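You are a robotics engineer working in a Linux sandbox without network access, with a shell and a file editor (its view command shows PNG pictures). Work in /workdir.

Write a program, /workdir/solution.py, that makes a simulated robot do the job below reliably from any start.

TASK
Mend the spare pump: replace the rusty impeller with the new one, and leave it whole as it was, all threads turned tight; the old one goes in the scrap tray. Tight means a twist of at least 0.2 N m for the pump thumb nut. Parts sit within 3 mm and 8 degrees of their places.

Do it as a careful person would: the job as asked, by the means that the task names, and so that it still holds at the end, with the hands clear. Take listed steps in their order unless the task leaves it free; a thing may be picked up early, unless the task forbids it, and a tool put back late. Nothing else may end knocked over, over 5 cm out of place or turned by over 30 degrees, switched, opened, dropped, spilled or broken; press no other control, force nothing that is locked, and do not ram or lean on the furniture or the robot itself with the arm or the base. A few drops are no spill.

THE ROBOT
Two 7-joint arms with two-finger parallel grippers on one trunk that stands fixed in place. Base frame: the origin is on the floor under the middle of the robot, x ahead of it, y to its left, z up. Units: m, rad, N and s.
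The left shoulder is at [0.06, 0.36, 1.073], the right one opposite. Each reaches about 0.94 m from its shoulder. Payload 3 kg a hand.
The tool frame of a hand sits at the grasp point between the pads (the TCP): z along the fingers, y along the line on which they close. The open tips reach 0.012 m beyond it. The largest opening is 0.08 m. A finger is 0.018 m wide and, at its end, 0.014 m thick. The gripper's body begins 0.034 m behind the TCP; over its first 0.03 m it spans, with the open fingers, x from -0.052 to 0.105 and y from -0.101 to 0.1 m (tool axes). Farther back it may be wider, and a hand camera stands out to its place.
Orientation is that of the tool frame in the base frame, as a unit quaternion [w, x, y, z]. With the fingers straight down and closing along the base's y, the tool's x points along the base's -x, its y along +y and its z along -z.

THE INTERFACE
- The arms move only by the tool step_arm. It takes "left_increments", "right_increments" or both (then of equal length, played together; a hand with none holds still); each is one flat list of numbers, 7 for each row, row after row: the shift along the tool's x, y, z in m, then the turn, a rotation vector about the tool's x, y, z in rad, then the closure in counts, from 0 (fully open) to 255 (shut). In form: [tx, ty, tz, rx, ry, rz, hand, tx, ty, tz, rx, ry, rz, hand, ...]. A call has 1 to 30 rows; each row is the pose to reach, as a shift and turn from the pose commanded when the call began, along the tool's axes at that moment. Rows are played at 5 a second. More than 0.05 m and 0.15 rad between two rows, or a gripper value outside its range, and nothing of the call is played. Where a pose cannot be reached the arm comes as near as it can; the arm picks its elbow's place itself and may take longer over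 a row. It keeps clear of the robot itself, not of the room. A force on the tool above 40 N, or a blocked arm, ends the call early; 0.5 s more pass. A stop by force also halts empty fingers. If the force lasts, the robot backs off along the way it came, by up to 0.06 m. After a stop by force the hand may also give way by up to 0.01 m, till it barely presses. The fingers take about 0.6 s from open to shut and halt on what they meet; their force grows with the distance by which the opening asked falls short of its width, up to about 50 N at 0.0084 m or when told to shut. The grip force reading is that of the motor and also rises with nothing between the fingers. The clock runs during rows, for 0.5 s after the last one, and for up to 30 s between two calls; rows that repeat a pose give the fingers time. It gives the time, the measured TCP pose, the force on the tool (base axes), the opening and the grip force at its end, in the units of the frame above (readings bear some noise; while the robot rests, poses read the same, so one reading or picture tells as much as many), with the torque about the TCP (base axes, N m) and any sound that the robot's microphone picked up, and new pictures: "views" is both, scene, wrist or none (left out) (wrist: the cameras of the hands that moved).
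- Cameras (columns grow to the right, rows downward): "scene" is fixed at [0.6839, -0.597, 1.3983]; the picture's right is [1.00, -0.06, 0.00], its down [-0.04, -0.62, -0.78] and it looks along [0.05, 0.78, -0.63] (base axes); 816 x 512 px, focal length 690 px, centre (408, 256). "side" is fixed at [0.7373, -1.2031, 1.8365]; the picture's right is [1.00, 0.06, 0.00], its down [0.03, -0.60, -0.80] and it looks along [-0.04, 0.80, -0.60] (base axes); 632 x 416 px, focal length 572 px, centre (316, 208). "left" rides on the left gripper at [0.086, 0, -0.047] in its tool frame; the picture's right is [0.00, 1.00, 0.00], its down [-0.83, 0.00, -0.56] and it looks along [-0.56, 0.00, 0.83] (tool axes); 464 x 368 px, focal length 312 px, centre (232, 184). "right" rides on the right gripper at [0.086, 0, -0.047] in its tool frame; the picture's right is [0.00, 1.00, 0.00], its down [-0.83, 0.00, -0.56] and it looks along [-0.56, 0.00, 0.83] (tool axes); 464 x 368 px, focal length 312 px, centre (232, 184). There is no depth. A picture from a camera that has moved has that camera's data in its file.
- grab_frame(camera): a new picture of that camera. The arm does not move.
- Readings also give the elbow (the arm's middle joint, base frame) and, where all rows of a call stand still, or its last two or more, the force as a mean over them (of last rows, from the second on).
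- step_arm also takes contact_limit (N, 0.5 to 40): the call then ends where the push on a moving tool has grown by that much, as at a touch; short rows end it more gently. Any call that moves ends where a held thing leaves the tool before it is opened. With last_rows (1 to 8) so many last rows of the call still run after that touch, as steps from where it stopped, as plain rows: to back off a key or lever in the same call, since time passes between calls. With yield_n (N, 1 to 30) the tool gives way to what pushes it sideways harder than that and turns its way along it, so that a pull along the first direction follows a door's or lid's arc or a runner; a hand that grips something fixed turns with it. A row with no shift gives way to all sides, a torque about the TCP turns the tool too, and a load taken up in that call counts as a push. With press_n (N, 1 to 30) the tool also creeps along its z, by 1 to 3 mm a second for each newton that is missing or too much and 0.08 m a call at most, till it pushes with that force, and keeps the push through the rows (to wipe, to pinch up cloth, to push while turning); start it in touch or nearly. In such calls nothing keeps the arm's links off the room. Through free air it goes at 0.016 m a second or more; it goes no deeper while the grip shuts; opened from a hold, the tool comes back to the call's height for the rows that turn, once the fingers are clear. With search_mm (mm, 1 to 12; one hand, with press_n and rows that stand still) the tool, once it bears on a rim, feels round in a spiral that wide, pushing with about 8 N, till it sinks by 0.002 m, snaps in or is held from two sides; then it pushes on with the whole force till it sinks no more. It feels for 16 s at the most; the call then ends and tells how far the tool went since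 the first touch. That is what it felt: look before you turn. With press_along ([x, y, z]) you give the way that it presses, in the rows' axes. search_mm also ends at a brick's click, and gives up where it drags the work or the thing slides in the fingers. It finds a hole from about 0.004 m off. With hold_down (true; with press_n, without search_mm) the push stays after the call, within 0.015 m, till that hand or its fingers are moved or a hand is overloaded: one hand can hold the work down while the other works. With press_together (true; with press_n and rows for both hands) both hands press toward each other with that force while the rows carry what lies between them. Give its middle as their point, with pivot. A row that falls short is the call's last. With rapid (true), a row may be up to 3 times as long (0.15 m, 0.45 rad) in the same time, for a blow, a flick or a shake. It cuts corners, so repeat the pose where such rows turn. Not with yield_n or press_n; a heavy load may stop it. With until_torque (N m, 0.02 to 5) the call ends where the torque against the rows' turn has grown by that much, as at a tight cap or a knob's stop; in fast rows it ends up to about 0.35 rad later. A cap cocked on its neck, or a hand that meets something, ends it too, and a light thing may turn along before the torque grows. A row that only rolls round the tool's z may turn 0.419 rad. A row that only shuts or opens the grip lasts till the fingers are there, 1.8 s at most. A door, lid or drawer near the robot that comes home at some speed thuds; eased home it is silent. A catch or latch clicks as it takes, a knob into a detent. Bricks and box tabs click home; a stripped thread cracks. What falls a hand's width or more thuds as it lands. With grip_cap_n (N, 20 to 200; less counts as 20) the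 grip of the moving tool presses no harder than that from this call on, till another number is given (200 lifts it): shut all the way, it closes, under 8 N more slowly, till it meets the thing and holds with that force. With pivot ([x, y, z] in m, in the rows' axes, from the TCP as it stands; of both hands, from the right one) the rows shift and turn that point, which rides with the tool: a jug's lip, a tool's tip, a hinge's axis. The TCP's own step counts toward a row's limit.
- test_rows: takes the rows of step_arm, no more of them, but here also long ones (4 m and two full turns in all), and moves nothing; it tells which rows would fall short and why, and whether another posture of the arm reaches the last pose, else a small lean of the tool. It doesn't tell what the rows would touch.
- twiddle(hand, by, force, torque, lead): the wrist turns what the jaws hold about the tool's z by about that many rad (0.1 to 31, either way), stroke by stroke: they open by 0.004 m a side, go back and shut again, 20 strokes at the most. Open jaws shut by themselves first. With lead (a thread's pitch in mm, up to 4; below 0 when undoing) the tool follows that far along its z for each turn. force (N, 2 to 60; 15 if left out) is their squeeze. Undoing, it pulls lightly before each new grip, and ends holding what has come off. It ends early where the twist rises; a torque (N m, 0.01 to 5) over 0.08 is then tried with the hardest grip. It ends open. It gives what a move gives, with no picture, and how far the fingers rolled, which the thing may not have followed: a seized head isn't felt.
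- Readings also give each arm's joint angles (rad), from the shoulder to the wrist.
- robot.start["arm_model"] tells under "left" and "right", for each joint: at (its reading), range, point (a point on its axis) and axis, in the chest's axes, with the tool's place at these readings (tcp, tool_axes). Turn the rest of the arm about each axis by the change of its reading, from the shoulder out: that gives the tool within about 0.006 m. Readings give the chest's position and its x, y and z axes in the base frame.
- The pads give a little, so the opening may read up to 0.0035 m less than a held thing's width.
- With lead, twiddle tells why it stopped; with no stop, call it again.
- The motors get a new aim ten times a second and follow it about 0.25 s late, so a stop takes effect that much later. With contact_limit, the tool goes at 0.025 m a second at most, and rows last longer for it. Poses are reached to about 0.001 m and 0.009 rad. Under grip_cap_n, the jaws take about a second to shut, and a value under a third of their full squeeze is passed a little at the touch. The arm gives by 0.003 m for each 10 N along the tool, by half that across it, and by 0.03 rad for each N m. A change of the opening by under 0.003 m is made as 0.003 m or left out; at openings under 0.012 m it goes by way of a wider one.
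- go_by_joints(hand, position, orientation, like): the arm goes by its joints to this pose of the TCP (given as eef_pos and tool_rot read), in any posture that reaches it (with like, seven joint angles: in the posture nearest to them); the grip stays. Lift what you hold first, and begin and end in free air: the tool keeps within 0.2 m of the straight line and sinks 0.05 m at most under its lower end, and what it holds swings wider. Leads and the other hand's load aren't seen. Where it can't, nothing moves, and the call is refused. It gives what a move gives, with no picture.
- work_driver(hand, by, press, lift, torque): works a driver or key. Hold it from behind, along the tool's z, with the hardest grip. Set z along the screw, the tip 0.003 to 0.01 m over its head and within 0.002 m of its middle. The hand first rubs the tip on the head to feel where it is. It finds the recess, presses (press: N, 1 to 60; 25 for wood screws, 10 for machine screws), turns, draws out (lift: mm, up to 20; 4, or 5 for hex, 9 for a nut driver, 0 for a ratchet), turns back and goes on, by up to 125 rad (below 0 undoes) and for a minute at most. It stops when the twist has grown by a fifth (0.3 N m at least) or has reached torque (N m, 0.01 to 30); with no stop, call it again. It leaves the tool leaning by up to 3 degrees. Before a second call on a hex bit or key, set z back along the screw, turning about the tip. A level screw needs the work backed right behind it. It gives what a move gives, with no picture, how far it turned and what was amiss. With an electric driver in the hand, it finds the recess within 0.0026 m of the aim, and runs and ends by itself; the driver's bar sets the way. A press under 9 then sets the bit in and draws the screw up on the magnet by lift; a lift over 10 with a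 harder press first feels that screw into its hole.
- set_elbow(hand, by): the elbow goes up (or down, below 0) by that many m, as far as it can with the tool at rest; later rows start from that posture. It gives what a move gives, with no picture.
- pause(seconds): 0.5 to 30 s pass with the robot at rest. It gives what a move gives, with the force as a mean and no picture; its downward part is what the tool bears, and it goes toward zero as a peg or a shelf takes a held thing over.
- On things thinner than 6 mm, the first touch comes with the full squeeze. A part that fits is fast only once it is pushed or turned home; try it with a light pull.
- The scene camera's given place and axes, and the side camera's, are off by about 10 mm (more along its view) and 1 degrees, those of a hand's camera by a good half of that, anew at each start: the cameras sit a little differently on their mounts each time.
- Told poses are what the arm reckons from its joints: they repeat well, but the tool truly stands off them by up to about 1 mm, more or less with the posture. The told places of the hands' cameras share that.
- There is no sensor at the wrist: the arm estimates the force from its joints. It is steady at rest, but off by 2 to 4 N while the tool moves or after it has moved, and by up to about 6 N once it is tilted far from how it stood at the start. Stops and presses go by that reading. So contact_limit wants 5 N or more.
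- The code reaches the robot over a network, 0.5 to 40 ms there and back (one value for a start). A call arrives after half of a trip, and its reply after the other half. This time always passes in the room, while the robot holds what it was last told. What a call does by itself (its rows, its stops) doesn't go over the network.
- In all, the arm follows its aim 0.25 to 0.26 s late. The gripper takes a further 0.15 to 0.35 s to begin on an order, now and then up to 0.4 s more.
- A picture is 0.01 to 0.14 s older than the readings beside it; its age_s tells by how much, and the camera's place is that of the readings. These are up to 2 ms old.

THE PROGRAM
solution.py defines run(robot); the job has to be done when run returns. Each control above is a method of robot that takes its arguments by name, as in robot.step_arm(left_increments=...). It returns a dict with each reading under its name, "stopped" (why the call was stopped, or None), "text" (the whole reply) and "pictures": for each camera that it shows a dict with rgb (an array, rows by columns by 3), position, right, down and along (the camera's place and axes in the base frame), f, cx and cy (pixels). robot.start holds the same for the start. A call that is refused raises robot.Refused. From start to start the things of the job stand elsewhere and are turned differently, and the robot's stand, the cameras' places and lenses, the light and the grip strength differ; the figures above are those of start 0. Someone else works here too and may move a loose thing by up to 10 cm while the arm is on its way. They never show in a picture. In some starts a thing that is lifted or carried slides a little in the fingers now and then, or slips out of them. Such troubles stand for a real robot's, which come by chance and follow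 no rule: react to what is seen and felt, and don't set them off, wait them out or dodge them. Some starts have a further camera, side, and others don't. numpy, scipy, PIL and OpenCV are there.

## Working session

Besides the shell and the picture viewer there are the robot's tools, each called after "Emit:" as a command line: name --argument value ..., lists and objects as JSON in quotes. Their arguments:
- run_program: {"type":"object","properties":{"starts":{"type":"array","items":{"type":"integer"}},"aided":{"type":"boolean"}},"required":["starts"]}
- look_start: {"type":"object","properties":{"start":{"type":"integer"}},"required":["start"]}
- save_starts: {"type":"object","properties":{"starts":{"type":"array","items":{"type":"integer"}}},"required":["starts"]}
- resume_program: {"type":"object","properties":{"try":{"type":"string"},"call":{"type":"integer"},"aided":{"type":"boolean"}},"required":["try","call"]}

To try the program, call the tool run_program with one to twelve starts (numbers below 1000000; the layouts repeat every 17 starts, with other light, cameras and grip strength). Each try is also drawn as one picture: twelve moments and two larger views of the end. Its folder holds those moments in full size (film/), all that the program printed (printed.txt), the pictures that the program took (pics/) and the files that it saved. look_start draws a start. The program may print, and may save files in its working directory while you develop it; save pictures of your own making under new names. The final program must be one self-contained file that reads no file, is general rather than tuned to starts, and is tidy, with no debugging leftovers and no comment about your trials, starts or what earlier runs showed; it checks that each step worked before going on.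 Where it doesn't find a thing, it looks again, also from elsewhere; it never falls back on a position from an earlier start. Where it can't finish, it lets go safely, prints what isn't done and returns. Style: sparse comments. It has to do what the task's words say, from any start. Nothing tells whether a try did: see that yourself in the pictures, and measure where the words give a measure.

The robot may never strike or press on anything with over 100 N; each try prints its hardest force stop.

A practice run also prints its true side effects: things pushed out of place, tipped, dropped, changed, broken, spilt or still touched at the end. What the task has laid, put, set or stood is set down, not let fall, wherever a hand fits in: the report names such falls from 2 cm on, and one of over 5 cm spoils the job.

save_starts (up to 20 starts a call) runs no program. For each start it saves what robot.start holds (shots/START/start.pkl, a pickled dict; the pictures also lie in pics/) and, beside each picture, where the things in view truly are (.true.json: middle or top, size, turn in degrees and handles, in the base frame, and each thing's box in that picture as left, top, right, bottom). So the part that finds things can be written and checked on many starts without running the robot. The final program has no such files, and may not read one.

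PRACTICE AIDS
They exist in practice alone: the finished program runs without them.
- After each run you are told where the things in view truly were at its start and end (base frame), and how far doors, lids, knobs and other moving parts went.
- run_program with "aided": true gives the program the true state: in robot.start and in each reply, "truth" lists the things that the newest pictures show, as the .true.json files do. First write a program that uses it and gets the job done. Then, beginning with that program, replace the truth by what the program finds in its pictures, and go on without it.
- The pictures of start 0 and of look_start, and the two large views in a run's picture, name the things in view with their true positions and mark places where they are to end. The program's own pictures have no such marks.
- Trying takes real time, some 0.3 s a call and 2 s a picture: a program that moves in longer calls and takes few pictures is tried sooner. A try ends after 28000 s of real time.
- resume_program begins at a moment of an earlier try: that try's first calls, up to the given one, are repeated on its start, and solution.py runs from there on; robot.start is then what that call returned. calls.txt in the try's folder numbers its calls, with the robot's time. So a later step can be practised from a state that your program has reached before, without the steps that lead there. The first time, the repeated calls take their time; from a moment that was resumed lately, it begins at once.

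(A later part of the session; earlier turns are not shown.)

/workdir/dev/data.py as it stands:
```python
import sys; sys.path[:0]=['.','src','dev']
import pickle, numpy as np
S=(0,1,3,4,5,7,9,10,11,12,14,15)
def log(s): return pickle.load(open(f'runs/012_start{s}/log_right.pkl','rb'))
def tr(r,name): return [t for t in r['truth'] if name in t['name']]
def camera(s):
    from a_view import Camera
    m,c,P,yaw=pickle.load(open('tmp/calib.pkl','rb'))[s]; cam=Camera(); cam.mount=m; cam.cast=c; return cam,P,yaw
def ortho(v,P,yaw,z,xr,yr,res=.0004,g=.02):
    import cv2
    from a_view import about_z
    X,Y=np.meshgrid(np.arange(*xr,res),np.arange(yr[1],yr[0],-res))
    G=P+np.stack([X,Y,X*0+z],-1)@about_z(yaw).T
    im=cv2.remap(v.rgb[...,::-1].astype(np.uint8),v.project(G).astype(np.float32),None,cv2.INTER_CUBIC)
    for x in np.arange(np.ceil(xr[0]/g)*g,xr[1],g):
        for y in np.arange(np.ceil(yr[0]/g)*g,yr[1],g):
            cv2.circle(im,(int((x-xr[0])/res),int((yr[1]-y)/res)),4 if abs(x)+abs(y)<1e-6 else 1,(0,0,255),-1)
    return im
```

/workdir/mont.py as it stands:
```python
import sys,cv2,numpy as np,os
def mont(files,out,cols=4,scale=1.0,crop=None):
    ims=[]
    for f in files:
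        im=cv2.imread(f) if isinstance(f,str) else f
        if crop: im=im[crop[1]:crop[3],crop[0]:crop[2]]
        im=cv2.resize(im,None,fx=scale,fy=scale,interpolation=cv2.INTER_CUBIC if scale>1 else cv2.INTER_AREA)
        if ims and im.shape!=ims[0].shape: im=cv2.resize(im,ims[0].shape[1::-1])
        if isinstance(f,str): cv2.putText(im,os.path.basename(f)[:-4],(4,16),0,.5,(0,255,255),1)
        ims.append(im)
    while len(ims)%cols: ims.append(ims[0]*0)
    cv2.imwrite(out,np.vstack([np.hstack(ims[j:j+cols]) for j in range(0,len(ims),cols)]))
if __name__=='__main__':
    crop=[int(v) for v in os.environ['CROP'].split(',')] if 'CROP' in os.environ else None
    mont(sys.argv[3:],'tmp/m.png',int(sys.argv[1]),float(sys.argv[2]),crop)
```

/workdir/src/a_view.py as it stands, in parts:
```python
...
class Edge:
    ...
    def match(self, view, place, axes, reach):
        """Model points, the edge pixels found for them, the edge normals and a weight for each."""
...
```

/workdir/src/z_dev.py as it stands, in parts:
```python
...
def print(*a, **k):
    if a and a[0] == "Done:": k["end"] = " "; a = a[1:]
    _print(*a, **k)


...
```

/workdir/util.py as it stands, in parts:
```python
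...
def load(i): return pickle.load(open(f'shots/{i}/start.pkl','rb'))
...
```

```bash
cd /workdir && cat src/e_job.py | head -420
```

```text
class Job:
    def __init__(self, robot):
        self.robot = robot
        self.arms = [Arm(robot, "right"), Arm(robot, "left")]
        self.fixed = {name: Camera() for name in ("scene", "side") if name in robot.start["pictures"]}
        self.nuts = [Part(f"thumb nut {k + 1}", NUT, stud) for k, stud in enumerate(STUDS)]
        self.cover = Part("cover", COVER)
        self.rusty = Part("rusty impeller", RUSTY)
        self.new = Part("new impeller", NEW, fitted=False)
        self.bench = Bench([*self.nuts, self.cover, self.rusty, self.new])
        self.held = self.hold = self.cover_spot = None

    # Moving

    def travel(self, goal, opening=None):
        arm = self.arm
        opening = arm.opening if opening is None else opening
        points = np.vstack([HAND_BODY, finger_points(arm.width), finger_points(opening)])
        if self.held:
            radius = self.held.shape.tiers[0][0]
            points = np.vstack([points, self.hold[0] + rings((radius, 0), (radius / 2, 0), count=18) @ self.hold[1].T])
        way = self.bench.way(arm.pose, goal, points, self.held)
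        pace = (0.02, 0.14) if self.held else (0.035, 0.3)
        rows = []
        for leg in ([arm.pose, way[0]], way, [way[-1], goal]):
            if leg is way or leg[0].place[2] != leg[-1].place[2]:
                rows += along(leg, *pace) + [leg[-1]]
        stopped = arm.play([(pose, opening) for pose in rows], rapid=not self.held)
        self.check_grip()
        if stopped:
            raise Trouble(f"the {arm.name} arm was stopped on its way")
        arm.trim()

    def rise(self, by, step=0.008):
        self.arm.move(raised(self.arm.pose, by), step)
        self.check_grip()

    def withdraw(self, arm):
        above = arm.pose._replace(place=at(arm.pose.place, arm.rest.place[2]))
        if arm.pose.place[2] < above.place[2] - 0.01:
            arm.move(above, 0.04)
        arm.move(arm.rest, 0.045, 0.3, rapid=True)

    def use(self, arm):
        if arm is not self.arm:
            self.withdraw(self.arm)
            self.arm = arm
        if arm.pump:
            self.bench.set_pump(*arm.pump)

    def look_from(self, place, yaw=None):
        """Take a picture with the hand as near to this place as it reaches."""
        arm = self.arm
        bearing = arm.bearing(place)
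        pose = Pose(place, bearing if yaw is None else yaw, arm.pose.lean if self.held else 0.0)
        outward = 1 if apart(place, arm.shoulder) < 0.5 else -1
        for _ in range(80):
            if arm.reaches(pose._replace(yaw=bearing + np.clip(pose.yaw - bearing, -1.5, 1.5)), 0.01):
                break
            pose = pose._replace(place=pose.place + 0.01 * outward * heading(bearing) + 0.005 * UP * (pose.place[2] < 1.0))
        self.travel(pose, None if self.held else 0.08)
        return arm.look()

    def fixed_views(self):
        return [View(self.robot.grab_frame(camera=name)["pictures"][name], camera) for name, camera in self.fixed.items()]

    # Finding

    def survey(self):
        for arm in self.arms:
            self.withdraw(arm)
        self.find_pump()
        for arm in sorted(self.arms, key=lambda a: -apart(a.shoulder, self.bench.origin)):
            self.use(arm)
            self.measure_pump()
        views = [self.look_from(self.bench.spot([x, -0.12, 0.36]), self.facing()) for x in (0.15, -0.15)]
        for view in views:
            self.bench.chart(view)
        self.find_tray(views)
        self.find(self.new, views)
        self.cover_spot = self.choose_spot(self.cover, 0.0)[0], 0.075

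    def facing(self):
        bearing = self.arm.bearing(self.bench.origin)
        return bearing + np.clip(wrap(self.bench.yaw + PI / 2 - bearing), -1.4, 1.4)

    def find_pump(self):
        middle = np.array([0.65, 0.0, USUAL_BENCH_HEIGHT])
        yaws = np.radians(np.arange(-180, 180, 7.5))
        guesses = sorted((best_of(*scan(view, PUMP_MARKS, middle, 0.45, 0.006, yaws)) for view in self.fixed_views()), key=lambda g: -g[1])
        guesses += [(middle + [0, y, 0], 0, -PI / 2) for y in (0, -0.25, 0.25)]
        for place, _, yaw in guesses:
            self.bench.set_pump(place, yaw)
            self.use(max(self.arms, key=lambda a: apart(a.shoulder, place)))
            view = self.look_from(self.bench.spot([0, -0.06, 0.34]), self.facing())
            place, score, yaw = best_of(*scan(view, PUMP_MARKS, place, 0.25, 0.004, np.radians(np.arange(-180, 180, 3))))
            if score > 0.55 and match_pump(view, place, yaw):
                self.bench.set_pump(place, yaw)
                self.bench.find_leaflet(view)
                return
        raise Trouble("the pump was not found")

    def measure_pump(self):
        """Look at the pump from all round and touch it, to learn how this hand's camera sits."""
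        arm, bench = self.arm, self.bench
        bearing = arm.bearing(bench.origin)
        sightings = []
        for turn, ahead, aside, height in ((0, -0.05, 0, 0.3), (1.3, 0, 0.04, 0.2), (0, -0.02, -0.05, 0.18), (0, -0.02, 0.05, 0.17),
                                           (-1.3, -0.01, 0, 0.16), (-2.6, 0, 0, 0.18)):
            yaw = bearing + arm.side * turn
            view = self.look_from(bench.origin + about_z(yaw) @ [ahead, aside * arm.side, height], yaw)
            matches = match_pump(view, bench.origin, bench.yaw)
            if matches:
                sightings.append((view, matches))
                bench.set_pump(*calibrate(sightings, bench.origin, bench.yaw))
        if len(sightings) < 4:
            raise Trouble("the closed pump could not be made out")
        inlet = bench.spot([0, 0, COVER.seat + 0.04 + 0.012])
        lean = next((lean for lean in LEANS if arm.reaches(Pose(inlet, bearing, lean))), None)
        if lean is not None:
            touch = Pose(inlet + (0.007 * lean * UP - 0.005 * np.sign(lean) * heading(bearing)), bearing, lean)
            self.travel(raised(touch, 0.02), 0.02)
            above = arm.lower(touch, 0.02)
            self.rise(0.03, 0.02)
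            if abs(above) > 0.018:
                raise Trouble("the pump's inlet was not felt")
            bench.set_pump(*calibrate(sightings, bench.origin + above * UP, bench.yaw))
        arm.pump = bench.origin, bench.yaw
        for view, _ in sightings:
            bench.chart(view)

    def search_views(self, near, glimpse):
        """Hand views of where a thing was, of where the fixed cameras see it, then of the whole bench."""
        def view_of(place, height, turn=0.0):
            if not self.held and not self.arm.reaches(Pose(at(place, 0.9), self.arm.bearing(place), 0.3)):
                self.use(min(self.arms, key=lambda a: apart(a.shoulder, place)))
            return self.look_from(at(place, self.bench.origin[2] + height), self.arm.bearing(place) + turn)

        if near is not None:
            for height, turn in ((0.2, 0.0), (0.26, 1.4), (0.26, -1.4)):
                yield view_of(near, height, turn)
        self.travel(self.arm.rest._replace(lean=self.arm.pose.lean))
        for place in [glimpse(view) for view in self.fixed_views()]:
            if place is not None:
                yield view_of(place, 0.2)
        for x in (0.0, 0.18, 0.36, -0.18, -0.36):
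            for y, turn in ((-0.12, 0.0), (0.04, -1.4 * self.arm.side)):
                yield view_of(self.bench.spot([x, y, 0]), 0.26, turn)

    def tray_in(self, view, middle, span):
        place, score, yaw = best_of(*scan(view, TRAY_MARKS, at(middle, self.bench.origin[2]), span, 0.006, np.radians(np.arange(0, 180, 10))))
        place, score, yaw = best_of(*scan(view, TRAY_MARKS, place, 0.012, 0.002, yaw + np.radians(np.r_[-9:10:3, 81:100:3])))
        return (place, yaw) if score > 0.55 else (None, None)

    def find_tray(self, views):
        bench = self.bench
        for view in chain(views, self.search_views(bench.tray and bench.tray[0], lambda v: self.tray_in(v, bench.origin, 0.55)[0])):
            tray = self.tray_in(view, bench.origin, 0.55)
            if tray[0] is not None:
                bench.tray = tray
                return
        raise Trouble("the scrap tray was not found")

    def glimpses(self, view, part):
        """Places on the bench where the picture has the part's colours, the likeliest first."""
        bench = self.bench
        places, scores, _ = scan(view, part.shape.marks, bench.origin, 0.5, 0.003)
        likely = (scores > 0.35) & (bench.local(places)[:, 1] < bench.leaflet + 0.3 * (abs(bench.local(places)[:, 0]) > 0.28))
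        places, scores = places[likely], scores[likely]
        rays = places + 0.01 * UP - view.place
        rays /= np.linalg.norm(rays, axis=1, keepdims=True)
        decoys = [(p.place + 0.01 * UP, p.shape.tiers[-1][0] + 0.003) for p in bench.parts if p is not part and p.place is not None and p.shape is not COVER]
        for middle, radius in decoys + [(bench.spot([0.098, 0.03, 0.04]), 0.016)]:
            scores[np.linalg.norm(np.cross(rays, middle - view.place), axis=1) < radius] = -1
        if part.place is not None:
            scores -= np.linalg.norm((places - part.place)[:, :2], axis=1).clip(0, 0.15)
        found = []
        while len(found) < 3 and (scores > 0).any():
            found.append(places[scores.argmax()])
            scores[np.linalg.norm(places - found[-1], axis=1) < 0.025] = -1
        return found

    def see(self, view, part):
        for place in self.glimpses(view, part):
            place, axes, quality = fit_upright(view, part.shape, place)
            if quality > (0.7 if part.shape is NUT else 0.42):
                if part.shape.period:
                    axes = about_z(yaw_of(part.axes) + wrap(yaw_of(axes) - yaw_of(part.axes), part.shape.period))
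                part.place, part.axes = place, axes
                return True
        return False

    def find(self, part, views=()):
        for view in chain(views, self.search_views(part.place, lambda v: next(iter(self.glimpses(v, part)), None))):
            if self.see(view, part):
                return
        raise Trouble(f"the {part.name} was not found")

    # Holding

    def grip(self, part):
        """Shut the fingers on the part and note how it lies between them."""
        arm = self.arm
        arm.fingers(0.0, grip_cap_n=200)
        if abs(arm.width - part.shape.width) > 0.003:
            arm.fingers(min(0.08, max(arm.width, part.shape.width) + 0.012))
            return False
        self.take_hold(part)
        return True

    def take_hold(self, part):
        axes = self.arm.axes
        self.held, self.hold = part, (axes.T @ (part.place - self.arm.place) * [1, 0, 1], axes.T @ part.axes)
        part.fitted = False

    def check_grip(self):
        part, arm = self.held, self.arm
        if part:
            part.place, part.axes = arm.place + arm.axes @ self.hold[0], arm.axes @ self.hold[1]
            if arm.width < part.shape.width - 0.006:
                self.held = None
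                raise Lost(f"the {part.name} slipped from the fingers")

    def check_hold(self):
        """Look whether the held part has slid in the fingers."""
        part, arm = self.held, self.arm
        self.check_grip()
        view = arm.look()
        frame = about_z(arm.pose.yaw)
        spin = 0.1 if part.shape.period else 0
        still = fit(view, part.shape.edges, part.place, part.axes, (0.0003, 0.0005, 0.0003, 0, 0.01, spin / 10), (4, 2), frame)
        slid = max((fit(view, part.shape.edges, part.place + frame @ [x, 0, z], part.axes, (0.003, 0.0005, 0.003, 0, 0.1, spin), (12, 6, 3, 2), frame)
                    for x, z in ((0, 0), (0.004, 0), (-0.004, 0), (0, -0.004))), key=lambda f: f[2])
        if slid[2] > max(0.3, still[2] + 0.1):
            part.place, part.axes = slid[:2]
            self.take_hold(part)
        return view

    def release(self):
        self.check_grip()
        part, self.held = self.held, None
        self.arm.fingers(part.shape.width + 0.012)
        self.rise(0.05, 0.015)

    def pose_for(self, place, yaw, lean):
        """The hand's pose that puts the held part at this place."""
        return Pose(place - tool_axes(yaw, lean) @ self.hold[0], yaw, lean)

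    def level_lean(self):
        """The hand's lean at which the held part is upright."""
        axis = self.hold[1][:, 2]
        return np.arctan2(-axis[0], -axis[2])

    def plan_grasp(self, part, onward=None):
        """The easiest arm and pose to take the part, counting the effort of what is to follow."""
        options = []
        for arm in self.arms:
            for lean in LEANS:
                place = part.place + (part.shape.grip + 0.006 * abs(lean)) * UP
                efforts = self.bench.effort(arm, Pose(place, YAWS, lean), part, not part.fitted)
                if part.shape is COVER:
                    efforts += 0.3 * abs(wrap(YAWS - yaw_of(part.axes) - PI / 2))
                k = efforts.argmin()
                if np.isfinite(efforts[k]):
                    later = min(onward(arm, lean), 50) if onward else 0
                    options.append((efforts[k] + later + 0.3 * (arm is not self.arm), arm, Pose(place, YAWS[k], lean)))
        if not options:
            raise Trouble(f"no hand can get at the {part.name}")
        return min(options, key=lambda option: option[0])[1:]

    def pick_up(self, part, onward=None):
        for _ in range(10):
            arm, pose = self.plan_grasp(part, onward)
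            self.use(arm)
            expected = part.place
            self.travel(raised(pose, 0.05), part.shape.width + 0.012)
            if not self.see(arm.look(), part):
                self.find(part)
                continue
            if np.linalg.norm(part.place - expected) > 0.003:
                continue
            pose = pose._replace(place=pose.place + part.place - expected)
            arm.move(raised(pose, 0.035), 0.01)
            arm.trim()
            if arm.lower(pose, 0) < 0.003 and self.between_fingers(part) and self.grip(part):
                self.rise(0.05)
                return
            self.rise(0.05, 0.015)
        raise Trouble(f"the {part.name} could not be picked up")

    def between_fingers(self, part):
        slack = (0.002, 0.002, 0.0005, 0, 0, 0.05 if part.shape.period else 0)
        place, _, quality = fit(self.arm.look(), part.shape.edges, part.place, part.axes, slack)
        return quality > 0.22 and apart(place, part.place) < 0.002

    def choose_spot(self, part, lean):
        arm, bench = self.arm, self.bench
        places, lack = bench.free_spots(part, self.cover_spot if self.cover.fitted and part is not self.cover else None)
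        costs = 60 * lack + 4 * np.linalg.norm((places - bench.spot(part.home))[:, :2], axis=1)
        grips = places + (part.shape.grip + 0.006 * abs(lean)) * UP
        costs[~arm.reaches(Pose(grips, arm.bearing(grips), lean), 0.015)] = np.inf
        best = np.inf, None, None
        for k in np.argsort(costs):
            if costs[k] >= best[0]:
                break
            efforts = costs[k] + bench.effort(arm, Pose(grips[k], YAWS, lean), part)
            if efforts.min() < best[0]:
                best = efforts.min(), places[k], YAWS[efforts.argmin()]
        if best[1] is None:
            raise Trouble(f"there is no room on the bench for the {part.name}")
        return best[1:]

    def set_down(self, pose):
        self.arm.move(raised(pose, 0.025), 0.01)
        self.check_grip()
        above = self.arm.lower(pose, 0.008)
        self.check_grip()
        if above > 0.012:
            self.rise(0.04)
            return False
        self.release()
        return True

    def put_aside(self):
        part = self.held
        for _ in range(4):
            lean = self.level_lean()
            spot, yaw = self.choose_spot(part, lean)
            pose = self.pose_for(spot, yaw, lean)
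            self.travel(raised(pose, 0.05))
            radius = part.shape.tiers[0][0]
            ground = spot + rings((radius + 0.005, 0.003), (radius * 0.6, 0.003), (radius * 0.2, 0.003), count=24)
            view = self.check_hold()
            blocked = part.shape.period != NEW.period and view.share("brass", ground) + view.share("red", ground) > 0.06
            if not blocked and self.set_down(self.pose_for(spot, yaw, lean)):
                self.find(part, [self.arm.look()])
                return
            self.bench.taken.append((spot, 0.03))
        raise Trouble(f"the {part.name} could not be set down")

    def deliver(self, part, action, onward=None):
        """Do something with the part in hand, fetching it again if it slips or will not fit."""
        for _ in range(6):
            try:
                if not self.held:
                    if part.fitted:
                        self.unscrew(part) if part.shape is NUT else self.lift_out(part)
                    else:
                        self.pick_up(part, onward)
                try:
                    return action()
                except Misfit:
                    if self.held:
                        self.put_aside()
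            except Lost:
                self.robot.pause(seconds=1.0)
                self.find(part)
        raise Trouble(f"the {part.name} could not be put in its place")

    # The pump

    def lift_out(self, part):
        for _ in range(3):
            arm, _ = self.plan_grasp(part, self.tray_effort if part is self.rusty else None)
            self.use(arm)
            _, pose = self.plan_grasp(part, self.tray_effort if part is self.rusty else None)
            self.travel(raised(pose, 0.035), part.shape.width + 0.012)
            if arm.lower(pose, 0) < 0.003 and self.grip(part):
                self.rise(STUD_TOP - part.shape.seat + 0.005, 0.003)
                return
            self.rise(0.05, 0.015)
        raise Trouble(f"the {part.name} could not be gripped")

    def insert(self, place, yaw, free):
        """Lower the held part from `free` above this place on to it, feeling for the fit."""
        arm = self.arm
        self.travel(raised(self.pose_for(place, yaw, self.level_lean()), free + 0.012))
        turn = yaw_of(self.held.axes)
        self.check_hold()
        if self.held.shape.period:
            yaw -= wrap(yaw_of(self.held.axes) - turn)
        pose = self.pose_for(place, yaw, self.level_lean())
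        arm.move(raised(pose, free + 0.004), 0.004)
        self.check_grip()
        arm.trim()
        above = arm.lower(pose, 0.004)
        for _ in range(2):
            self.check_grip()
            if above > 0.0035:
                arm.play([(None, 0.0)] * 2, press_n=6, search_mm=4, press_along=[float(v) for v in -arm.ordered[1][2]])
                above = arm.place[2] - pose.place[2]
        self.check_grip()
        if above > 0.0035:
            self.rise(free + 0.01 - above, 0.003)
            raise Misfit(f"the {self.held.name} does not go on")

    def is_seated(self, part):
        """Look whether the part sits in its place; if not, note where it is."""
        home = self.bench.spot(part.home)
        for height, turn in ((0.05, None), (0.07, 0.8), (0.07, -0.8)):
            over = home + (part.shape.grip + height) * UP
            view = self.arm.look() if turn is None else self.look_from(over, self.arm.bearing(home) + turn)
            place, axes, quality = fit_upright(view, part.shape, home, 0.005)
            turned = wrap(yaw_of(axes) - self.bench.yaw, NEW.period) if part is self.new else 0
            if quality > 0.25 and np.linalg.norm(place - home) < 0.0022 and abs(turned) < 0.1:
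                return True
        return False

    def seat_effort(self, part):
        def effort(arm, lean):
            return self.bench.effort(arm, Pose(self.bench.spot(part.home) + part.shape.grip * UP, YAWS, lean), part, False).min()

        return effort

    def seat(self):
        part, bench = self.held, self.bench
        home = bench.spot(part.home)
```

```bash
cd /workdir && sed -n 418,600p src/e_job.py; cat dev/lib.py; ls runs | tail -8; ls runs/015_start11 runs/015_start11/pics
```

```text
    def seat(self):
        part, bench = self.held, self.bench
        home = bench.spot(part.home)
        self.check_hold()
        turns = wrap(bench.yaw - yaw_of(part.axes)) + part.shape.period * np.arange(-6, 7)
        yaws = self.arm.measured().yaw + turns
        efforts = bench.effort(self.arm, Pose(home + part.shape.grip * UP, yaws, self.level_lean()), part, False)
        if part is self.cover:
            efforts += 2.0 * (np.arange(-6, 7) % 3 != 0)
        if not np.isfinite(efforts.min()):
            raise Misfit(f"this hand cannot bring the {part.name} to the pump")
        self.insert(home, yaws[efforts.argmin()], 0.021 if part is self.new else STUD_TOP - COVER.seat)
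        self.release()
        part.fitted = True
        bench.set_pump(bench.origin, bench.yaw)
        if not self.is_seated(part):
            self.lift_out(part)
            raise Misfit(f"the {part.name} does not sit right")

    def tray_effort(self, arm, lean):
        return self.bench.effort(arm, Pose(self.bench.tray[0] + (0.004 + RUSTY.grip) * UP, YAWS, lean), self.rusty).min()

    def scrap(self):
        arm, bench = self.arm, self.bench
        heights = [0.12, 0.05]
        for _ in range(8):
            floor, lean = bench.tray[0] + 0.004 * UP, self.level_lean()
            efforts = bench.effort(arm, Pose(floor + RUSTY.grip * UP, YAWS, lean), self.rusty)
            if not np.isfinite(efforts.min()):
                raise Misfit("this hand cannot bring the rusty impeller to the tray")
            pose = self.pose_for(floor, YAWS[efforts.argmin()], lean)
            self.travel(raised(pose, heights[0]))
            self.find_tray([self.check_hold()])
            heights = heights[1:] if apart(bench.tray[0], floor) < 0.008 else [0.12, 0.05]
            if not heights:
                if self.set_down(pose):
                    break
                heights = [0.12, 0.05]
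        if self.held or not self.is_scrapped():
            raise Misfit("the rusty impeller is not in the tray")

    def is_scrapped(self):
        bench = self.bench
        view = self.look_from(bench.tray[0] + 0.16 * UP)
        self.find_tray([view])
        place, score, _ = best_of(*scan(view, RUSTY.marks, bench.tray[0] + 0.004 * UP, 0.03, 0.002))
        if score > 0.4:
            self.rusty.place = place
        else:
            self.find(self.rusty, [view])
        return apart(self.rusty.place, bench.tray[0]) < 0.045

    def stroke_room(self, arm, nut, lean):
        """The effort of turning this nut, and the widest span of yaws that the hand has for it."""
        pose = Pose(self.bench.spot(nut.home) + (NUT.grip + 0.006 * abs(lean)) * UP, YAWS, lean)
        spans, count = ndimage.label(arm.reaches(pose) & (self.bench.room(pose, nut, False) > 0.007))
        if not count:
            return np.inf, 0, 0
        yaws = YAWS[spans == 1 + np.bincount(spans)[1:].argmax()]
        if len(yaws) < 6:
            return np.inf, 0, 0
        return 2 / (yaws[-1] - yaws[0]) + 3 * abs(lean), yaws[0], yaws[-1]

    def regrip(self, pose, **options):
        """Open, swing to this pose and shut on the nut again."""
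        arm, opening = self.arm, NUT.width + 0.012
        swing = [(p, opening) for p in along([arm.pose, pose], 0.01, 0.41)]
        stopped = arm.play([(None, opening)] + swing + [(None, 0.0)], rapid=True, **options)
        if stopped or abs(arm.width - NUT.width) > 0.003:
            raise Trouble("the fingers lost the nut on its stud")

    def unscrew(self, nut):
        arm, lean = min(((a, lean) for a in self.arms for lean in LEANS), key=lambda o: self.stroke_room(o[0], nut, o[1])[0] + 0.2 * (o[0] is not self.arm))
        self.use(arm)
        effort, low, high = self.stroke_room(arm, nut, lean)
        if not np.isfinite(effort):
            raise Trouble(f"no hand can turn {nut.name}")
        grip = NUT.grip + 0.006 * abs(lean)
        seat = self.bench.spot(nut.home)
        self.travel(Pose(seat + (grip + 0.03) * UP, low, lean), NUT.width + 0.012)
        if arm.lower(Pose(seat + grip * UP, low, lean), 0) > 0.003:
            raise Trouble(f"the fingers do not get round {nut.name}")
        turned = 0.0
        while turned < 10:
            self.regrip(Pose(seat + (grip + min(turned * PITCH, THREAD)) * UP, low, lean), grip_cap_n=200)
            turned += (high - low) / (2 * PI)
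            arm.move(raised(arm.pose, (high - low) / (2 * PI) * PITCH)._replace(yaw=high), turn=0.41, rapid=True)
            if turned * PITCH > THREAD - 0.0005:
                pose, before = arm.pose, arm.place[2]
                arm.move(raised(pose, 0.004), 0.002)
                if arm.place[2] > before + 0.0027:
                    nut.place = arm.place - grip * UP
                    self.take_hold(nut)
                    self.rise(0.014, 0.003)
                    return
                arm.move(pose)
        raise Trouble(f"{nut.name} does not come off")

    def screw_on(self):
        nut, arm = self.held, self.arm
        self.check_hold()
        effort, low, high = self.stroke_room(arm, nut, self.level_lean())
        if not np.isfinite(effort):
            raise Misfit(f"this hand cannot turn {nut.name}")
        seat = self.bench.spot(nut.home)
        self.insert(seat + THREAD * UP, high, STUD_TOP - NUT.seat - THREAD)
        lean = self.level_lean()
        self.held, nut.fitted = None, True
        nut.place, nut.axes = seat, np.eye(3)
        grip = NUT.grip + 0.006 * abs(lean)
        turned = (high - low) / (2 * PI)
        arm.move(raised(arm.pose, -0.0007 - turned * PITCH)._replace(yaw=low), turn=0.3, rapid=True)
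        firm = 0
        while firm < 2:
            if turned > 10:
                raise Trouble(f"{nut.name} does not get tight")
            left = THREAD / PITCH - 0.4 - turned
            last = left < 0.1
            sweep = high - low if last else min(high - low, 2 * PI * left)
            start = Pose(seat + (grip + max(THREAD - turned * PITCH, 0)) * UP, low + sweep, lean)
            self.regrip(start, grip_cap_n=40 if last else 200)
            end = Pose(seat + (grip + max(THREAD - (turned + sweep / (2 * PI)) * PITCH, 0)) * UP, low, lean)
            stopped = arm.move(end, turn=0.12, until_torque=0.33) if last else arm.move(end, turn=0.41, rapid=True)
            swept = start.yaw - arm.pose.yaw
            turned += swept / (2 * PI)
            firm = firm + 1 if stopped and "torque" in stopped and (swept < 0.6 or not firm) else 0
        arm.fingers(NUT.width + 0.012)
        self.rise(0.04, 0.015)
        if not self.is_seated(nut):
            raise Trouble(f"{nut.name} is tight but not down on the cover")

    # The whole job

    def steps(self):
        deliver, aside = self.deliver, self.put_aside
        return ([("look the bench over", self.survey)]
                + [(f"take off {nut.name}", partial(deliver, nut, aside)) for nut in self.nuts]
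                + [("take off the cover", partial(deliver, self.cover, aside)),
                   ("scrap the rusty impeller", partial(deliver, self.rusty, self.scrap, self.tray_effort)),
                   ("fit the new impeller", partial(deliver, self.new, self.seat, self.seat_effort(self.new))),
                   ("fit the cover", partial(deliver, self.cover, self.seat, self.seat_effort(self.cover)))]
                + [(f"tighten {nut.name}", partial(deliver, nut, self.screw_on, lambda arm, lean, nut=nut: self.stroke_room(arm, nut, lean)[0]))
                   for nut in self.nuts[::-1]])

    def let_go(self):
        arm = self.arm
        if self.held:
            with suppress(Trouble):
                self.put_aside()
        if self.held:
            arm.lower(arm.pose._replace(place=at(arm.pose.place, self.bench.origin[2] + 0.014)), 0)
        if arm.opening == 0:
            arm.fingers(min(0.08, arm.width + 0.012))
        self.withdraw(arm)


def run(robot):
    job = Job(robot)
    steps = job.steps()
    try:
        while steps:
            steps[0][1]()
            print("Done:", steps.pop(0)[0])
    except (Trouble, robot.Refused) as why:
        print(f"Stopped: {why}. Not done:", "; ".join(name for name, _ in steps))
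    job.let_go()
import sys; sys.path[:0]=['.','src','dev']
from data import *
from mont import mont
import glob
np.set_printoptions(suppress=True,linewidth=200,legacy='1.25')
for f in sorted(glob.glob('/workdir/src/[a-y]_*.py')): exec(compile(open(f).read(),f,'exec'))
View.rgb=property(lambda v:v.maps['colour']**2)
def draw(v,E,P,A,k=2,half=None):
    im=cv2.resize(v.rgb[...,::-1].astype(np.uint8),None,fx=k,fy=k,interpolation=cv2.INTER_CUBIC)
    M=match_all(v,E,P,A,2)
    for q,w,u in zip(M[1],M[3],v.project(P+M[0]@A.T)):
        cv2.circle(im,tuple(np.rint((u+.5)*k-.5).clip(-9,9999).astype(int).tolist()),1,(0,0,255),-1)
        if w>.1: cv2.circle(im,tuple(np.rint((q+.5)*k-.5).astype(int).tolist()),1,(0,255,0),-1)
    if half: im=cv2.getRectSubPix(im,(2*half*k,2*half*k),tuple((v.project(P+M[0].mean(0)@A.T)*k).tolist()))
    return im
def offs(v,E,P,A): return [round(float(np.median(np.r_[-misses(v,m,P,A)[m[3]>.3],0])),2) for m in (e.match(v,P,A,2) for e in E)]
import json,re,os
def pic(run,n):
    f=glob.glob(f'runs/{run}/pics/{n:03d}_*.png')[0]; d=json.load(open(f[:-4]+'.json'))
    d['rgb']=cv2.imread(f)[...,::-1]; d['name']=f[:-4].split('_')[-1]; return d
def state(run,k=None):
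    fs=sorted(glob.glob(f'runs/{run}/state*.pkl'),key=lambda f:int(re.findall(r'(\d+)\.pkl',f)[0]))
    return pickle.load(open(fs[-1] if k is None else f'runs/{run}/state{k}.pkl','rb'))
def view(run,n):
    d=pic(run,n); cam=Camera()
    if d['name'] in('left','right'): vars(cam).update(state(run)['arms'][d['name']=='left']['camera'])
    return View(d,cam)
012_start5
012_start7
012_start9
013_start2
014_start2
015_start11
015_start14
015_start15
runs/015_start11:
calls.txt
film
film.png
log.txt
pics
printed.txt
solution.py
state0.pkl
state1.pkl

runs/015_start11/pics:
000_left.json
000_left.png
000_right.json
000_right.png
000_scene.json
000_scene.png
000_side.json
000_side.png
006_scene.json
006_scene.png
007_side.json
007_side.png
011_left.json
011_left.png
016_right.json
016_right.png
018_right.json
018_right.png
020_right.json
020_right.png
023_right.json
023_right.png
025_right.json
025_right.png
027_right.json
027_right.png
037_left.json
037_left.png
039_left.json
039_left.png
041_left.json
041_left.png
044_left.json
044_left.png
046_left.json
046_left.png
048_left.json
048_left.png
055_left.json
055_left.png
057_left.json
057_left.png
091_left.json
091_left.png
097_left.json
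097_left.png
```

```bash
cd /workdir && cut -c1-220 runs/015_start11/log.txt; head -30 runs/015_start11/calls.txt | cut -c1-160
```

```text
#### step 0 look the bench over call 0
  1 t0.8 r step n1 [ 0.507  -0.1428  1.1237] e [0.2 0.5 0.5] y-0 l-0.00 F [0.0, 0.9, -0.6] w 0.0801    
  2 t3.0 r step n8 [ 0.3899 -0.4802  1.1234] e [-0.1 -0.3  0.2] y0 l0.00 F [0.4, 1.8, 0.1] w 0.0801    
  3 t3.8 l step n1 [0.5273 0.1904 1.1237] e [ 0.1 -0.2  0.5] y0 l-0.00 F [1.0, -0.2, -1.9] w 0.0801    
  4 t6.7 l step n8 [0.3903 0.4799 1.123 ] e [ 0.3 -0.2 -0.2] y0 l0.00 F [-1.2, -0.5, -1.8] w 0.0801    
> find_pump 
  5 pic scene
  6 pic side
  7 t7.8 r step n1 [ 0.3903 -0.4798  1.1233] e [0.3 0.1 0.1] y0 l0.00 F [-0.3, 2.2, 0.5] w 0.0801    
  8 t12.5 l step n17 [ 0.5779 -0.0417  1.08  ] e [0.3 0.7 0. ] y45 l0.00 F [0.5, 1.1, -2.3] w 0.0801    
  9 pic left
  10 t13.7 l step n2 [ 0.5769 -0.0432  1.1237] e [-0.7 -0.8  0.5] y45 l0.00 F [-0.2, 0.6, -0.4] w 0.0801    
  11 t17.0 l step n13 [0.3897 0.4803 1.1235] e [-0.3  0.2  0.3] y0 l0.00 F [0.2, 1.6, -1.3] w 0.0801    
> measure_pump 
  12 t20.9 r step n16 [ 0.5854 -0.0228  1.0396] e [-0.5  0.2 -0.4] y33 l0.00 F [0.5, 1.1, -0.7] w 0.0801    
  13 pic right
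  14 t22.8 r step n6 [ 0.595  -0.0272  0.9401] e [0.4 0.3 0.1] y-42 l0.00 F [0.9, 0.9, -0.2] w 0.0801    
  15 pic right
  16 t24.6 r step n6 [0.5828 0.0353 0.9202] e [0.1 0.7 0.2] y33 l0.00 F [0.4, 0.3, 0.3] w 0.0801    
  17 pic right
  18 t26.1 r step n4 [ 0.6362 -0.0503  0.9095] e [-0.3 -0.8 -0.5] y33 l0.00 F [0.3, 0.0, 0.3] w 0.0801    
  19 pic right
  20 t28.0 r step n6 [ 0.6293 -0.0064  0.9003] e [-0.1  0.2  0.3] y107 l0.00 F [0.8, 1.3, -0.1] w 0.0801    
  21 pic right
  22 t29.8 r step n6 [0.6263 0.0029 0.9201] e [-0.2  0.   0.1] y182 l0.00 F [-0.6, 0.7, -0.4] w 0.0801    
  23 pic right
  24 t32.5 r step n10 [0.6267 0.0031 0.8637] e [ 0.2  0.3 -0.3] y33 l0.00 F [0.4, -0.2, 1.0] w 0.0202    
  25 t35.0 r step n14 contact_limit=6 [0.6261 0.0022 0.8441] e [-0.4 -0.6 20.1] y33 l0.00 F [0.2, 1.4, 0.8] w 0.0202    in row 10 (right hand): the force on the tool changed by as much as was asked
  26 t35.9 r step n2 [0.6263 0.0026 0.8743] e [-0.2 -0.3  0.2] y33 l0.00 F [-0.2, 1.7, -1.1] w 0.0202    
= pump right (array([0.6265, 0.0028, 0.7401]), np.float64(-0.788410584190332)) mount [-0.002758, 0.005506, -0.003417, 0.003318, 0.000336, 0.00791] cast [-0.005 -0.035]
  27 t37.9 r step n7 [0.6255 0.0023 1.1234] e [-1.  -0.6  0.2] y33 l0.00 F [0.5, 1.3, -0.2] w 0.0202    
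  28 t41.6 r step n12 [ 0.3906 -0.4794  1.1231] e [ 0.6  0.5 -0.1] y0 l0.00 F [-0.2, 0.3, -1.2] w 0.0202    
> measure_pump 
  29 t45.5 l step n16 [0.5838 0.0293 1.0399] e [-0.4 -0.1 -0.2] y-32 l0.00 F [1.6, 0.6, -1.3] w 0.0801    
  30 pic left
  31 t47.3 l step n6 [0.5945 0.0332 0.9406] e [-0.1 -1.1  0.5] y42 l0.00 F [0.9, 0.4, 0.2] w 0.0801    
  32 pic left
  33 t49.1 l step n6 [ 0.5808 -0.0288  0.9193] e [ 0.2  0.3 -0.8] y-32 l0.00 F [-0.3, -0.4, -0.7] w 0.0801    
  34 pic left
  35 t50.6 l step n4 [0.6341 0.0566 0.9105] e [-0.2  0.6  0.4] y-32 l0.00 F [0.1, 1.4, -0.8] w 0.0801    
  36 pic left
  37 t52.4 l step n6 [0.6273 0.012  0.9002] e [-0.1 -0.4  0.1] y-107 l0.00 F [-0.4, 1.5, -0.2] w 0.0801    
  38 pic left
  39 t54.3 l step n6 [0.6243 0.0023 0.9201] e [-0.2 -0.5  0. ] y-181 l0.00 F [-0.7, 1.8, -0.7] w 0.0801    
  40 pic left
  41 t57.0 l step n10 [0.625  0.0029 0.8645] e [0.5 0.3 0.4] y-32 l0.00 F [1.3, 0.1, -0.9] w 0.0199    
  42 t59.2 l step n14 contact_limit=6 [0.6244 0.0026 0.8442] e [-0.1 -0.  20.1] y-32 l0.00 F [-0.7, 2.1, 0.2] w 0.0199    in row 9 (left hand): the force on the tool changed by as much as was asked
  43 t60.2 l step n2 [0.6243 0.0026 0.8743] e [-0.4 -0.1  0.1] y-32 l0.00 F [0.4, 0.1, -1.7] w 0.0199    
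= pump left (array([0.6245, 0.0026, 0.7402]), np.float64(-0.785176709164785)) mount [-0.001642, 0.002329, 0.003526, 0.005783, 0.007217, -0.005955] cast [-0.005 -0.025]
  44 t62.6 l step n9 [ 0.6017 -0.1473  1.1003] e [-0.2 -0.   0.1] y45 l0.00 F [0.0, 0.8, -0.9] w 0.0801    
  45 pic left
  46 t64.7 l step n8 [0.4338 0.0244 1.0998] e [ 0.3  0.6 -0.4] y45 l0.00 F [0.2, -0.7, 0.0] w 0.0801    
  47 pic left
> find_tray 
> find new impeller
= see new impeller True [ 0.7525 -0.1266  0.7403] y-4.9 t0 T[ 1.5  0.6 -0.3] y-125.0 t0 [(0.73, [0.2, 0.0, 0.0])]
  48 t66.0 r paus n1 seconds=0.5 [ 0.3902 -0.4792  1.1232] e [0.2 0.7 0. ] y0 l0.00 F [-1.3, 0.9, 0.0] w 0.0202    
#### step 1 take off thumb nut 1 call 48
> unscrew thumb nut 1
  49 t70.0 l step n17 [ 0.6389 -0.0537  0.847 ] e [-0.6 -0.3 -0.7] y-225 l0.00 F [0.5, 1.9, -1.0] w 0.0376    
  50 t72.7 l step n11 contact_limit=6 [ 0.64   -0.0532  0.8178] e [0.5 0.2 0.1] y-225 l0.00 F [0.7, 0.1, -0.8] w 0.0376    
  51 t74.2 l step n3 grip_cap_n=200 [ 0.6404 -0.0526  0.8181] e [0.9 0.8 0.4] y-225 l0.00 F [3.0, 1.0, -0.7] w 0.0262    
  52 t77.4 l step n13 [ 0.6407 -0.0524  0.819 ] e [1.2 1.  0.3] y68 l0.00 F [3.6, 1.3, -0.8] w 0.0262    
  53 t81.3 l step n15 grip_cap_n=200 [ 0.64   -0.0521  0.8181] e [ 0.5  1.3 -0.6] y-225 l0.00 F [0.8, 3.5, -1.2] w 0.0258    
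  54 t84.4 l step n13 [ 0.641  -0.0519  0.8191] e [ 1.5  1.5 -0.6] y68 l0.00 F [4.8, 4.3, -2.8] w 0.0257    
  55 t89.0 l step n15 grip_cap_n=200 [ 0.6403 -0.0525  0.8201] e [0.8 0.9 0.4] y-225 l0.00 F [1.1, 4.3, 1.3] w 0.0255    
  56 t92.2 l step n13 [ 0.6408 -0.0523  0.8209] e [1.3 1.1 0.2] y68 l0.00 F [2.2, 1.0, -1.2] w 0.0255    
  57 t96.8 l step n15 grip_cap_n=200 [ 0.6399 -0.0523  0.8211] e [0.4 1.1 0.4] y-225 l0.00 F [-0.2, 3.3, -1.1] w 0.0257    
  58 t99.9 l step n13 [ 0.6407 -0.052   0.8222] e [1.2 1.4 0.4] y68 l0.00 F [4.9, 5.1, -1.2] w 0.0257    
  59 t104.7 l step n15 grip_cap_n=200 [ 0.6404 -0.0525  0.8223] e [0.9 0.9 0.5] y-225 l0.00 F [2.0, 1.5, -1.3] w 0.026    
  60 t107.8 l step n13 [ 0.6406 -0.0526  0.8232] e [1.1 0.8 0.4] y68 l0.00 F [3.3, 2.0, -1.0] w 0.026    
  61 t111.7 l step n15 grip_cap_n=200 [ 0.6399 -0.0522  0.8236] e [0.4 1.2 0.8] y-225 l0.00 F [0.4, 3.7, -0.5] w 0.026    
  62 t114.8 l step n13 [ 0.6409 -0.0518  0.8245] e [1.4 1.6 0.7] y68 l0.00 F [1.6, 4.0, -2.1] w 0.0258    
  63 t119.0 l step n15 grip_cap_n=200 [ 0.6405 -0.0527  0.8237] e [ 1.   0.7 -0.1] y-225 l0.00 F [4.2, 0.5, -2.4] w 0.0255    
  64 t122.1 l step n13 [ 0.6406 -0.0525  0.8248] e [ 1.1  0.9 -0. ] y68 l0.00 F [2.0, -0.7, -1.1] w 0.0255    
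  65 t123.2 l step n3 [ 0.6406 -0.0525  0.8248] e [ 1.1  0.9 -4. ] y68 l0.00 F [4.1, -2.4, -6.6] w 0.0255    
  66 t124.0 l step n1 [ 0.6406 -0.0525  0.8248] e [ 1.1  0.9 -0. ] y68 l0.00 F [2.0, -0.8, -1.1] w 0.0255    
  67 t128.1 l step n15 grip_cap_n=200 [ 0.64   -0.0522  0.825 ] e [0.5 1.2 0.2] y-225 l0.00 F [0.8, 4.2, -0.7] w 0.0257    
  68 t131.2 l step n13 [ 0.6408 -0.0525  0.8263] e [1.3 0.9 0.5] y68 l0.00 F [2.2, 2.0, -2.0] w 0.0255    
  69 t132.3 l step n3 [ 0.6403 -0.0523  0.8298] e [ 0.8  1.1 -0. ] y68 l0.00 F [2.0, 1.6, -2.2] w 0.0255    
  70 t133.9 l step n5 [ 0.6394 -0.054   0.8437] e [-0.1 -0.6 -0.1] y68 l0.00 F [-0.7, -1.5, -1.6] w 0.0255  T[ -0.4   0.  -16.2] y139.0 t0  
> put_aside thumb nut 1
  71 t136.7 l step n11 [ 0.504  -0.0751  0.8064] e [-0.3  0.1  0.7] y22 l0.00 F [0.3, 0.9, -1.9] w 0.0255  T[  0.    0.1 -15.9] y94.0 t0  
  72 pic left
= hold [ 2.5 -0.  15.2] lean-0.023 [(0.72, [-0.1, -0.3, -0.9]), (0.87, [-2.1, -1.2, 0.3]), (0.8, [-5.8, -2.7, 0.2]), (0.87, [1.4, 0.3, 0.3]), (0.83, [-2.1, -1.2, 4.3])] SLID
> set_down thumb nut 1
  73 t137.9 l step n3 [ 0.5072 -0.0742  0.7803] e [ 0.7  0.  -0.1] y22 l0.00 F [-1.0, 1.1, -0.3] w 0.0255  T[ -0.2  -0.8 -15.8] y94.0 t0  
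  74 t140.6 l step n12 contact_limit=6 [ 0.507  -0.074   0.7559] e [0.5 0.2 8.5] y22 l0.00 F [0.4, 2.6, -0.3] w 0.0255  T[  0.    0.  -15.4] y94.0 t0  in row 11 (left hand): the force on the tool changed by as much as wa
  75 t141.7 l step n1 [ 0.507  -0.074   0.7559] e [ 0.5  0.2 -0. ] y22 l0.00 F [0.1, 2.4, -0.3] w 0.0376    
  76 t143.2 l step n4 [ 0.5066 -0.0742  0.8065] e [0.1 0.  0.6] y22 l0.00 F [-0.3, 0.8, -0.6] w 0.0376    
= set_down True [(0.83, [-2.1, -1.2, 4.3])]
  77 pic left
> find thumb nut 1
= see thumb nut 1 True [ 0.5047 -0.0753  0.7414] y0.0 t0 T[ 2.3  1.3 -0.9] y94.0 t0 [(1.0, [0.4, 4.1, 1.0])]
1 0.8 s step_arm
2 3.0 s step_arm
3 3.8 s step_arm
4 6.7 s step_arm
5 6.7 s grab_frame
6 6.9 s grab_frame
7 7.8 s step_arm
8 12.5 s step_arm
9 12.5 s grab_frame
10 13.7 s step_arm
11 17.0 s step_arm
12 20.9 s step_arm
13 20.9 s grab_frame
14 22.8 s step_arm
15 22.8 s grab_frame
16 24.6 s step_arm
17 24.7 s grab_frame
18 26.1 s step_arm
19 26.1 s grab_frame
20 28.0 s step_arm
21 28.0 s grab_frame
22 29.8 s step_arm
23 29.9 s grab_frame
24 32.5 s step_arm
25 35.0 s step_arm
26 35.9 s step_arm
27 37.9 s step_arm
28 41.6 s step_arm
29 45.5 s step_arm
30 45.5 s grab_frame
```

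```bash
cd /workdir && cat runs/015_start11/pics/037_left.json; echo; cat > dev/t20.py <<'E'
from lib import *
for run in ['015_start11','015_start14','015_start15']:
    L=[l for l in open(f'runs/{run}/log.txt') if re.match(r'\s+\d+ ',l)]
    fs=sorted(glob.glob(f'runs/{run}/pics/*.json'))
    fs=[f for f in fs if '/000_' not in f]
    k=0
    for i,l in enumerate(L):
        if ' pic ' in l:
            f=fs[k];k+=1
            if 'scene' in f or 'side' in f: continue
            d=json.load(open(f))
            p=np.array(re.search(r'\[(.*?)\]',L[i-1]).group(1).split(),float)
            A=np.array([d[x] for x in('right','down','along')]).T
            c=np.array(d['position'])
            print(run,os.path.basename(f),((p-c)@A*1000).round(1),re.search(r' y(-?\d+)',L[i-1]).group(1),d['f'] if 'f' in d else d.keys())
E
python3 dev/t20.py
```

```text
{"position": [0.5103, 0.0746, 1.0879], "right": [0.5355, 0.8445, 0.0031], "down": [0.6985, -0.4449, 0.5605], "along": [0.4747, -0.2981, -0.8282], "f": 311.7, "cx": 232.0, "cy": 184.0, "age_s": 0.046}
015_start11 011_left.json [-0.2 45.1 88.5] 45 311.7
015_start11 016_right.json [ 0.  44.  87.4] 33 311.7
015_start11 018_right.json [-0.2 44.3 87.7] -42 311.7
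015_start11 020_right.json [-0.1 44.1 87.2] 33 311.7
015_start11 023_right.json [ 0.1 44.1 87.6] 33 311.7
015_start11 025_right.json [ 0.1 44.2 87.7] 107 311.7
015_start11 027_right.json [ 0.1 44.6 87.5] 182 311.7
015_start11 037_left.json [ 1.  44.6 88.1] -32 311.7
015_start11 039_left.json [-0.6 44.9 88.4] 42 311.7
015_start11 041_left.json [ 1.  44.3 88.4] -32 311.7
015_start11 044_left.json [ 1.1 44.7 88.1] -32 311.7
015_start11 046_left.json [ 0.7 43.5 86.9] -107 311.7
015_start11 048_left.json [-0.7 43.3 87. ] -181 311.7
015_start11 055_left.json [-0.3 45.2 88.5] 45 311.7
015_start11 057_left.json [-0.6 45.1 88.4] 45 311.7
015_start11 091_left.json [ 0.1 45.  88.6] 22 311.7
015_start11 097_left.json [ 0.1 44.9 88.4] 22 311.7
015_start14 011_left.json [-0.7 44.8 88.3] 45 311.7
015_start14 013_left.json [ 0.6 44.9 88.4] -31 311.7
015_start14 015_left.json [-0.6 44.5 88.5] 44 311.7
015_start14 018_left.json [ 0.6 44.5 88.4] -31 311.7
015_start14 020_left.json [ 0.7 44.6 88.3] -31 311.7
015_start14 022_left.json [ 0.8 43.4 87.7] -105 311.7
015_start14 025_left.json [-0.  43.1 87.2] -180 311.7
015_start14 034_right.json [ 0.3 43.9 87.5] 22 311.7
015_start14 037_right.json [-0.2 44.  87.7] -52 311.7
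015_start14 039_right.json [ 0.3 44.1 87.2] 22 311.7
015_start14 041_right.json [ 0.  44.  87.6] 22 311.7
015_start14 043_right.json [ 0.3 44.3 87.4] 97 311.7
015_start14 046_right.json [-0.2 44.3 87.8] 171 311.7
015_start14 052_right.json [ 0.3 44.3 87.6] 45 311.7
015_start14 055_right.json [ 0.3 44.  87.4] 45 311.7
015_start14 089_right.json [-0.  44.2 87.6] 15 311.7
015_start14 094_right.json [ 0.5 44.1 87.1] 15 311.7
015_start15 011_left.json [-0.8 44.5 88.2] 43 311.7
015_start15 013_left.json [ 0.3 44.7 88.5] -34 311.7
015_start15 015_left.json [-0.6 44.7 88. ] 40 311.7
015_start15 018_left.json [ 0.6 45.  88.2] -34 311.7
015_start15 020_left.json [ 0.5 44.6 88. ] -34 311.7
015_start15 022_left.json [ 0.6 43.9 87.6] -109 311.7
015_start15 025_left.json [ 0.1 43.2 87.5] -183 311.7
015_start15 034_right.json [ 0.2 44.  87.5] 25 311.7
015_start15 037_right.json [-0.1 44.3 87.4] -50 311.7
015_start15 039_right.json [ 0.1 44.2 87.6] 25 311.7
015_start15 041_right.json [-0.  44.4 87.2] 25 311.7
015_start15 044_right.json [ 0.1 44.7 87.5] 99 311.7
015_start15 046_right.json [-0.2 44.2 87.5] 174 311.7
015_start15 052_right.json [ 0.3 44.1 87.2] 45 311.7
015_start15 055_right.json [ 0.2 44.1 87.6] 45 311.7
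015_start15 089_right.json [ 0.4 44.1 87.7] 22 311.7
015_start15 094_right.json [ 0.1 44.1 87.5] 22 311.7
```

```bash
cd /workdir && cat dev/data.py | head -50; python3 - <<'E'
import json
for t in json.load(open('/workdir/shots/11/pics/000_scene.true.json')) if isinstance(json.load(open('/workdir/shots/11/pics/000_scene.true.json')),list) else json.load(open('/workdir/shots/11/pics/000_scene.true.json')).items(): print(t)
E
```

```text
import sys; sys.path[:0]=['.','src','dev']
import pickle, numpy as np
S=(0,1,3,4,5,7,9,10,11,12,14,15)
def log(s): return pickle.load(open(f'runs/012_start{s}/log_right.pkl','rb'))
def tr(r,name): return [t for t in r['truth'] if name in t['name']]
def camera(s):
    from a_view import Camera
    m,c,P,yaw=pickle.load(open('tmp/calib.pkl','rb'))[s]; cam=Camera(); cam.mount=m; cam.cast=c; return cam,P,yaw
def ortho(v,P,yaw,z,xr,yr,res=.0004,g=.02):
    import cv2
    from a_view import about_z
    X,Y=np.meshgrid(np.arange(*xr,res),np.arange(yr[1],yr[0],-res))
    G=P+np.stack([X,Y,X*0+z],-1)@about_z(yaw).T
    im=cv2.remap(v.rgb[...,::-1].astype(np.uint8),v.project(G).astype(np.float32),None,cv2.INTER_CUBIC)
    for x in np.arange(np.ceil(xr[0]/g)*g,xr[1],g):
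        for y in np.arange(np.ceil(yr[0]/g)*g,yr[1],g):
            cv2.circle(im,(int((x-xr[0])/res),int((yr[1]-y)/res)),4 if abs(x)+abs(y)<1e-6 else 1,(0,0,255),-1)
    return im
('time_s', 0.0)
('things', [{'name': 'new impeller', 'centre': [0.754, -0.126, 0.758], 'size': [0.066, 0.066, 0.036], 'yaw': -125.0, 'tilt': 0, 'foot_top_z': [0.74, 0.776], 'box': [457, 418, 508, 469]}, {'name': 'clear pump cover', 'centre': [0.634, 0.011, 0.812], 'size': [0.124, 0.118, 0.04], 'yaw': -45.0, 'tilt': 0, 'foot_top_z': [0.792, 0.832], 'box': [389, 294, 473, 360]}, {'name': 'pump thumb nut', 'centre': [0.667, 0.044, 0.809], 'size': [0.027, 0.027, 0.015], 'yaw': -45.0, 'tilt': 0, 'foot_top_z': [0.802, 0.817], 'box': [456, 293, 475, 310]}, {'name': 'pump thumb nut', 'centre': [0.57, 0.018, 0.809], 'size': [0.027, 0.027, 0.015], 'yaw': -45.0, 'tilt': 0, 'foot_top_z': [0.802, 0.817], 'box': [388, 286, 407, 303]}, {'name': 'pump thumb nut', 'centre': [0.641, -0.053, 0.809], 'size': [0.027, 0.027, 0.015], 'yaw': -45.0, 'tilt': 0, 'foot_top_z': [0.802, 0.817], 'box': [414, 335, 434, 354]}, {'name': 'rusty impeller', 'centre': [0.626, 0.003, 0.791], 'size': [0.066, 0.066, 0.036], 'yaw': -45.0, 'tilt': 0, 'foot_top_z': [0.773, 0.809], 'box': [406, 312, 451, 341]}, {'name': 'scrap', 'top': [0.46, 0.205, 0.744], 'size': [0.124, 0.104], 'yaw': -45.0}, {'name': 'scrap tray', 'centre': [0.46, 0.205, 0.755], 'size': [0.13, 0.11, 0.03], 'yaw': -45.0, 'tilt': 0, 'foot_top_z': [0.74, 0.77], 'box': [344, 196, 424, 264]}])
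```

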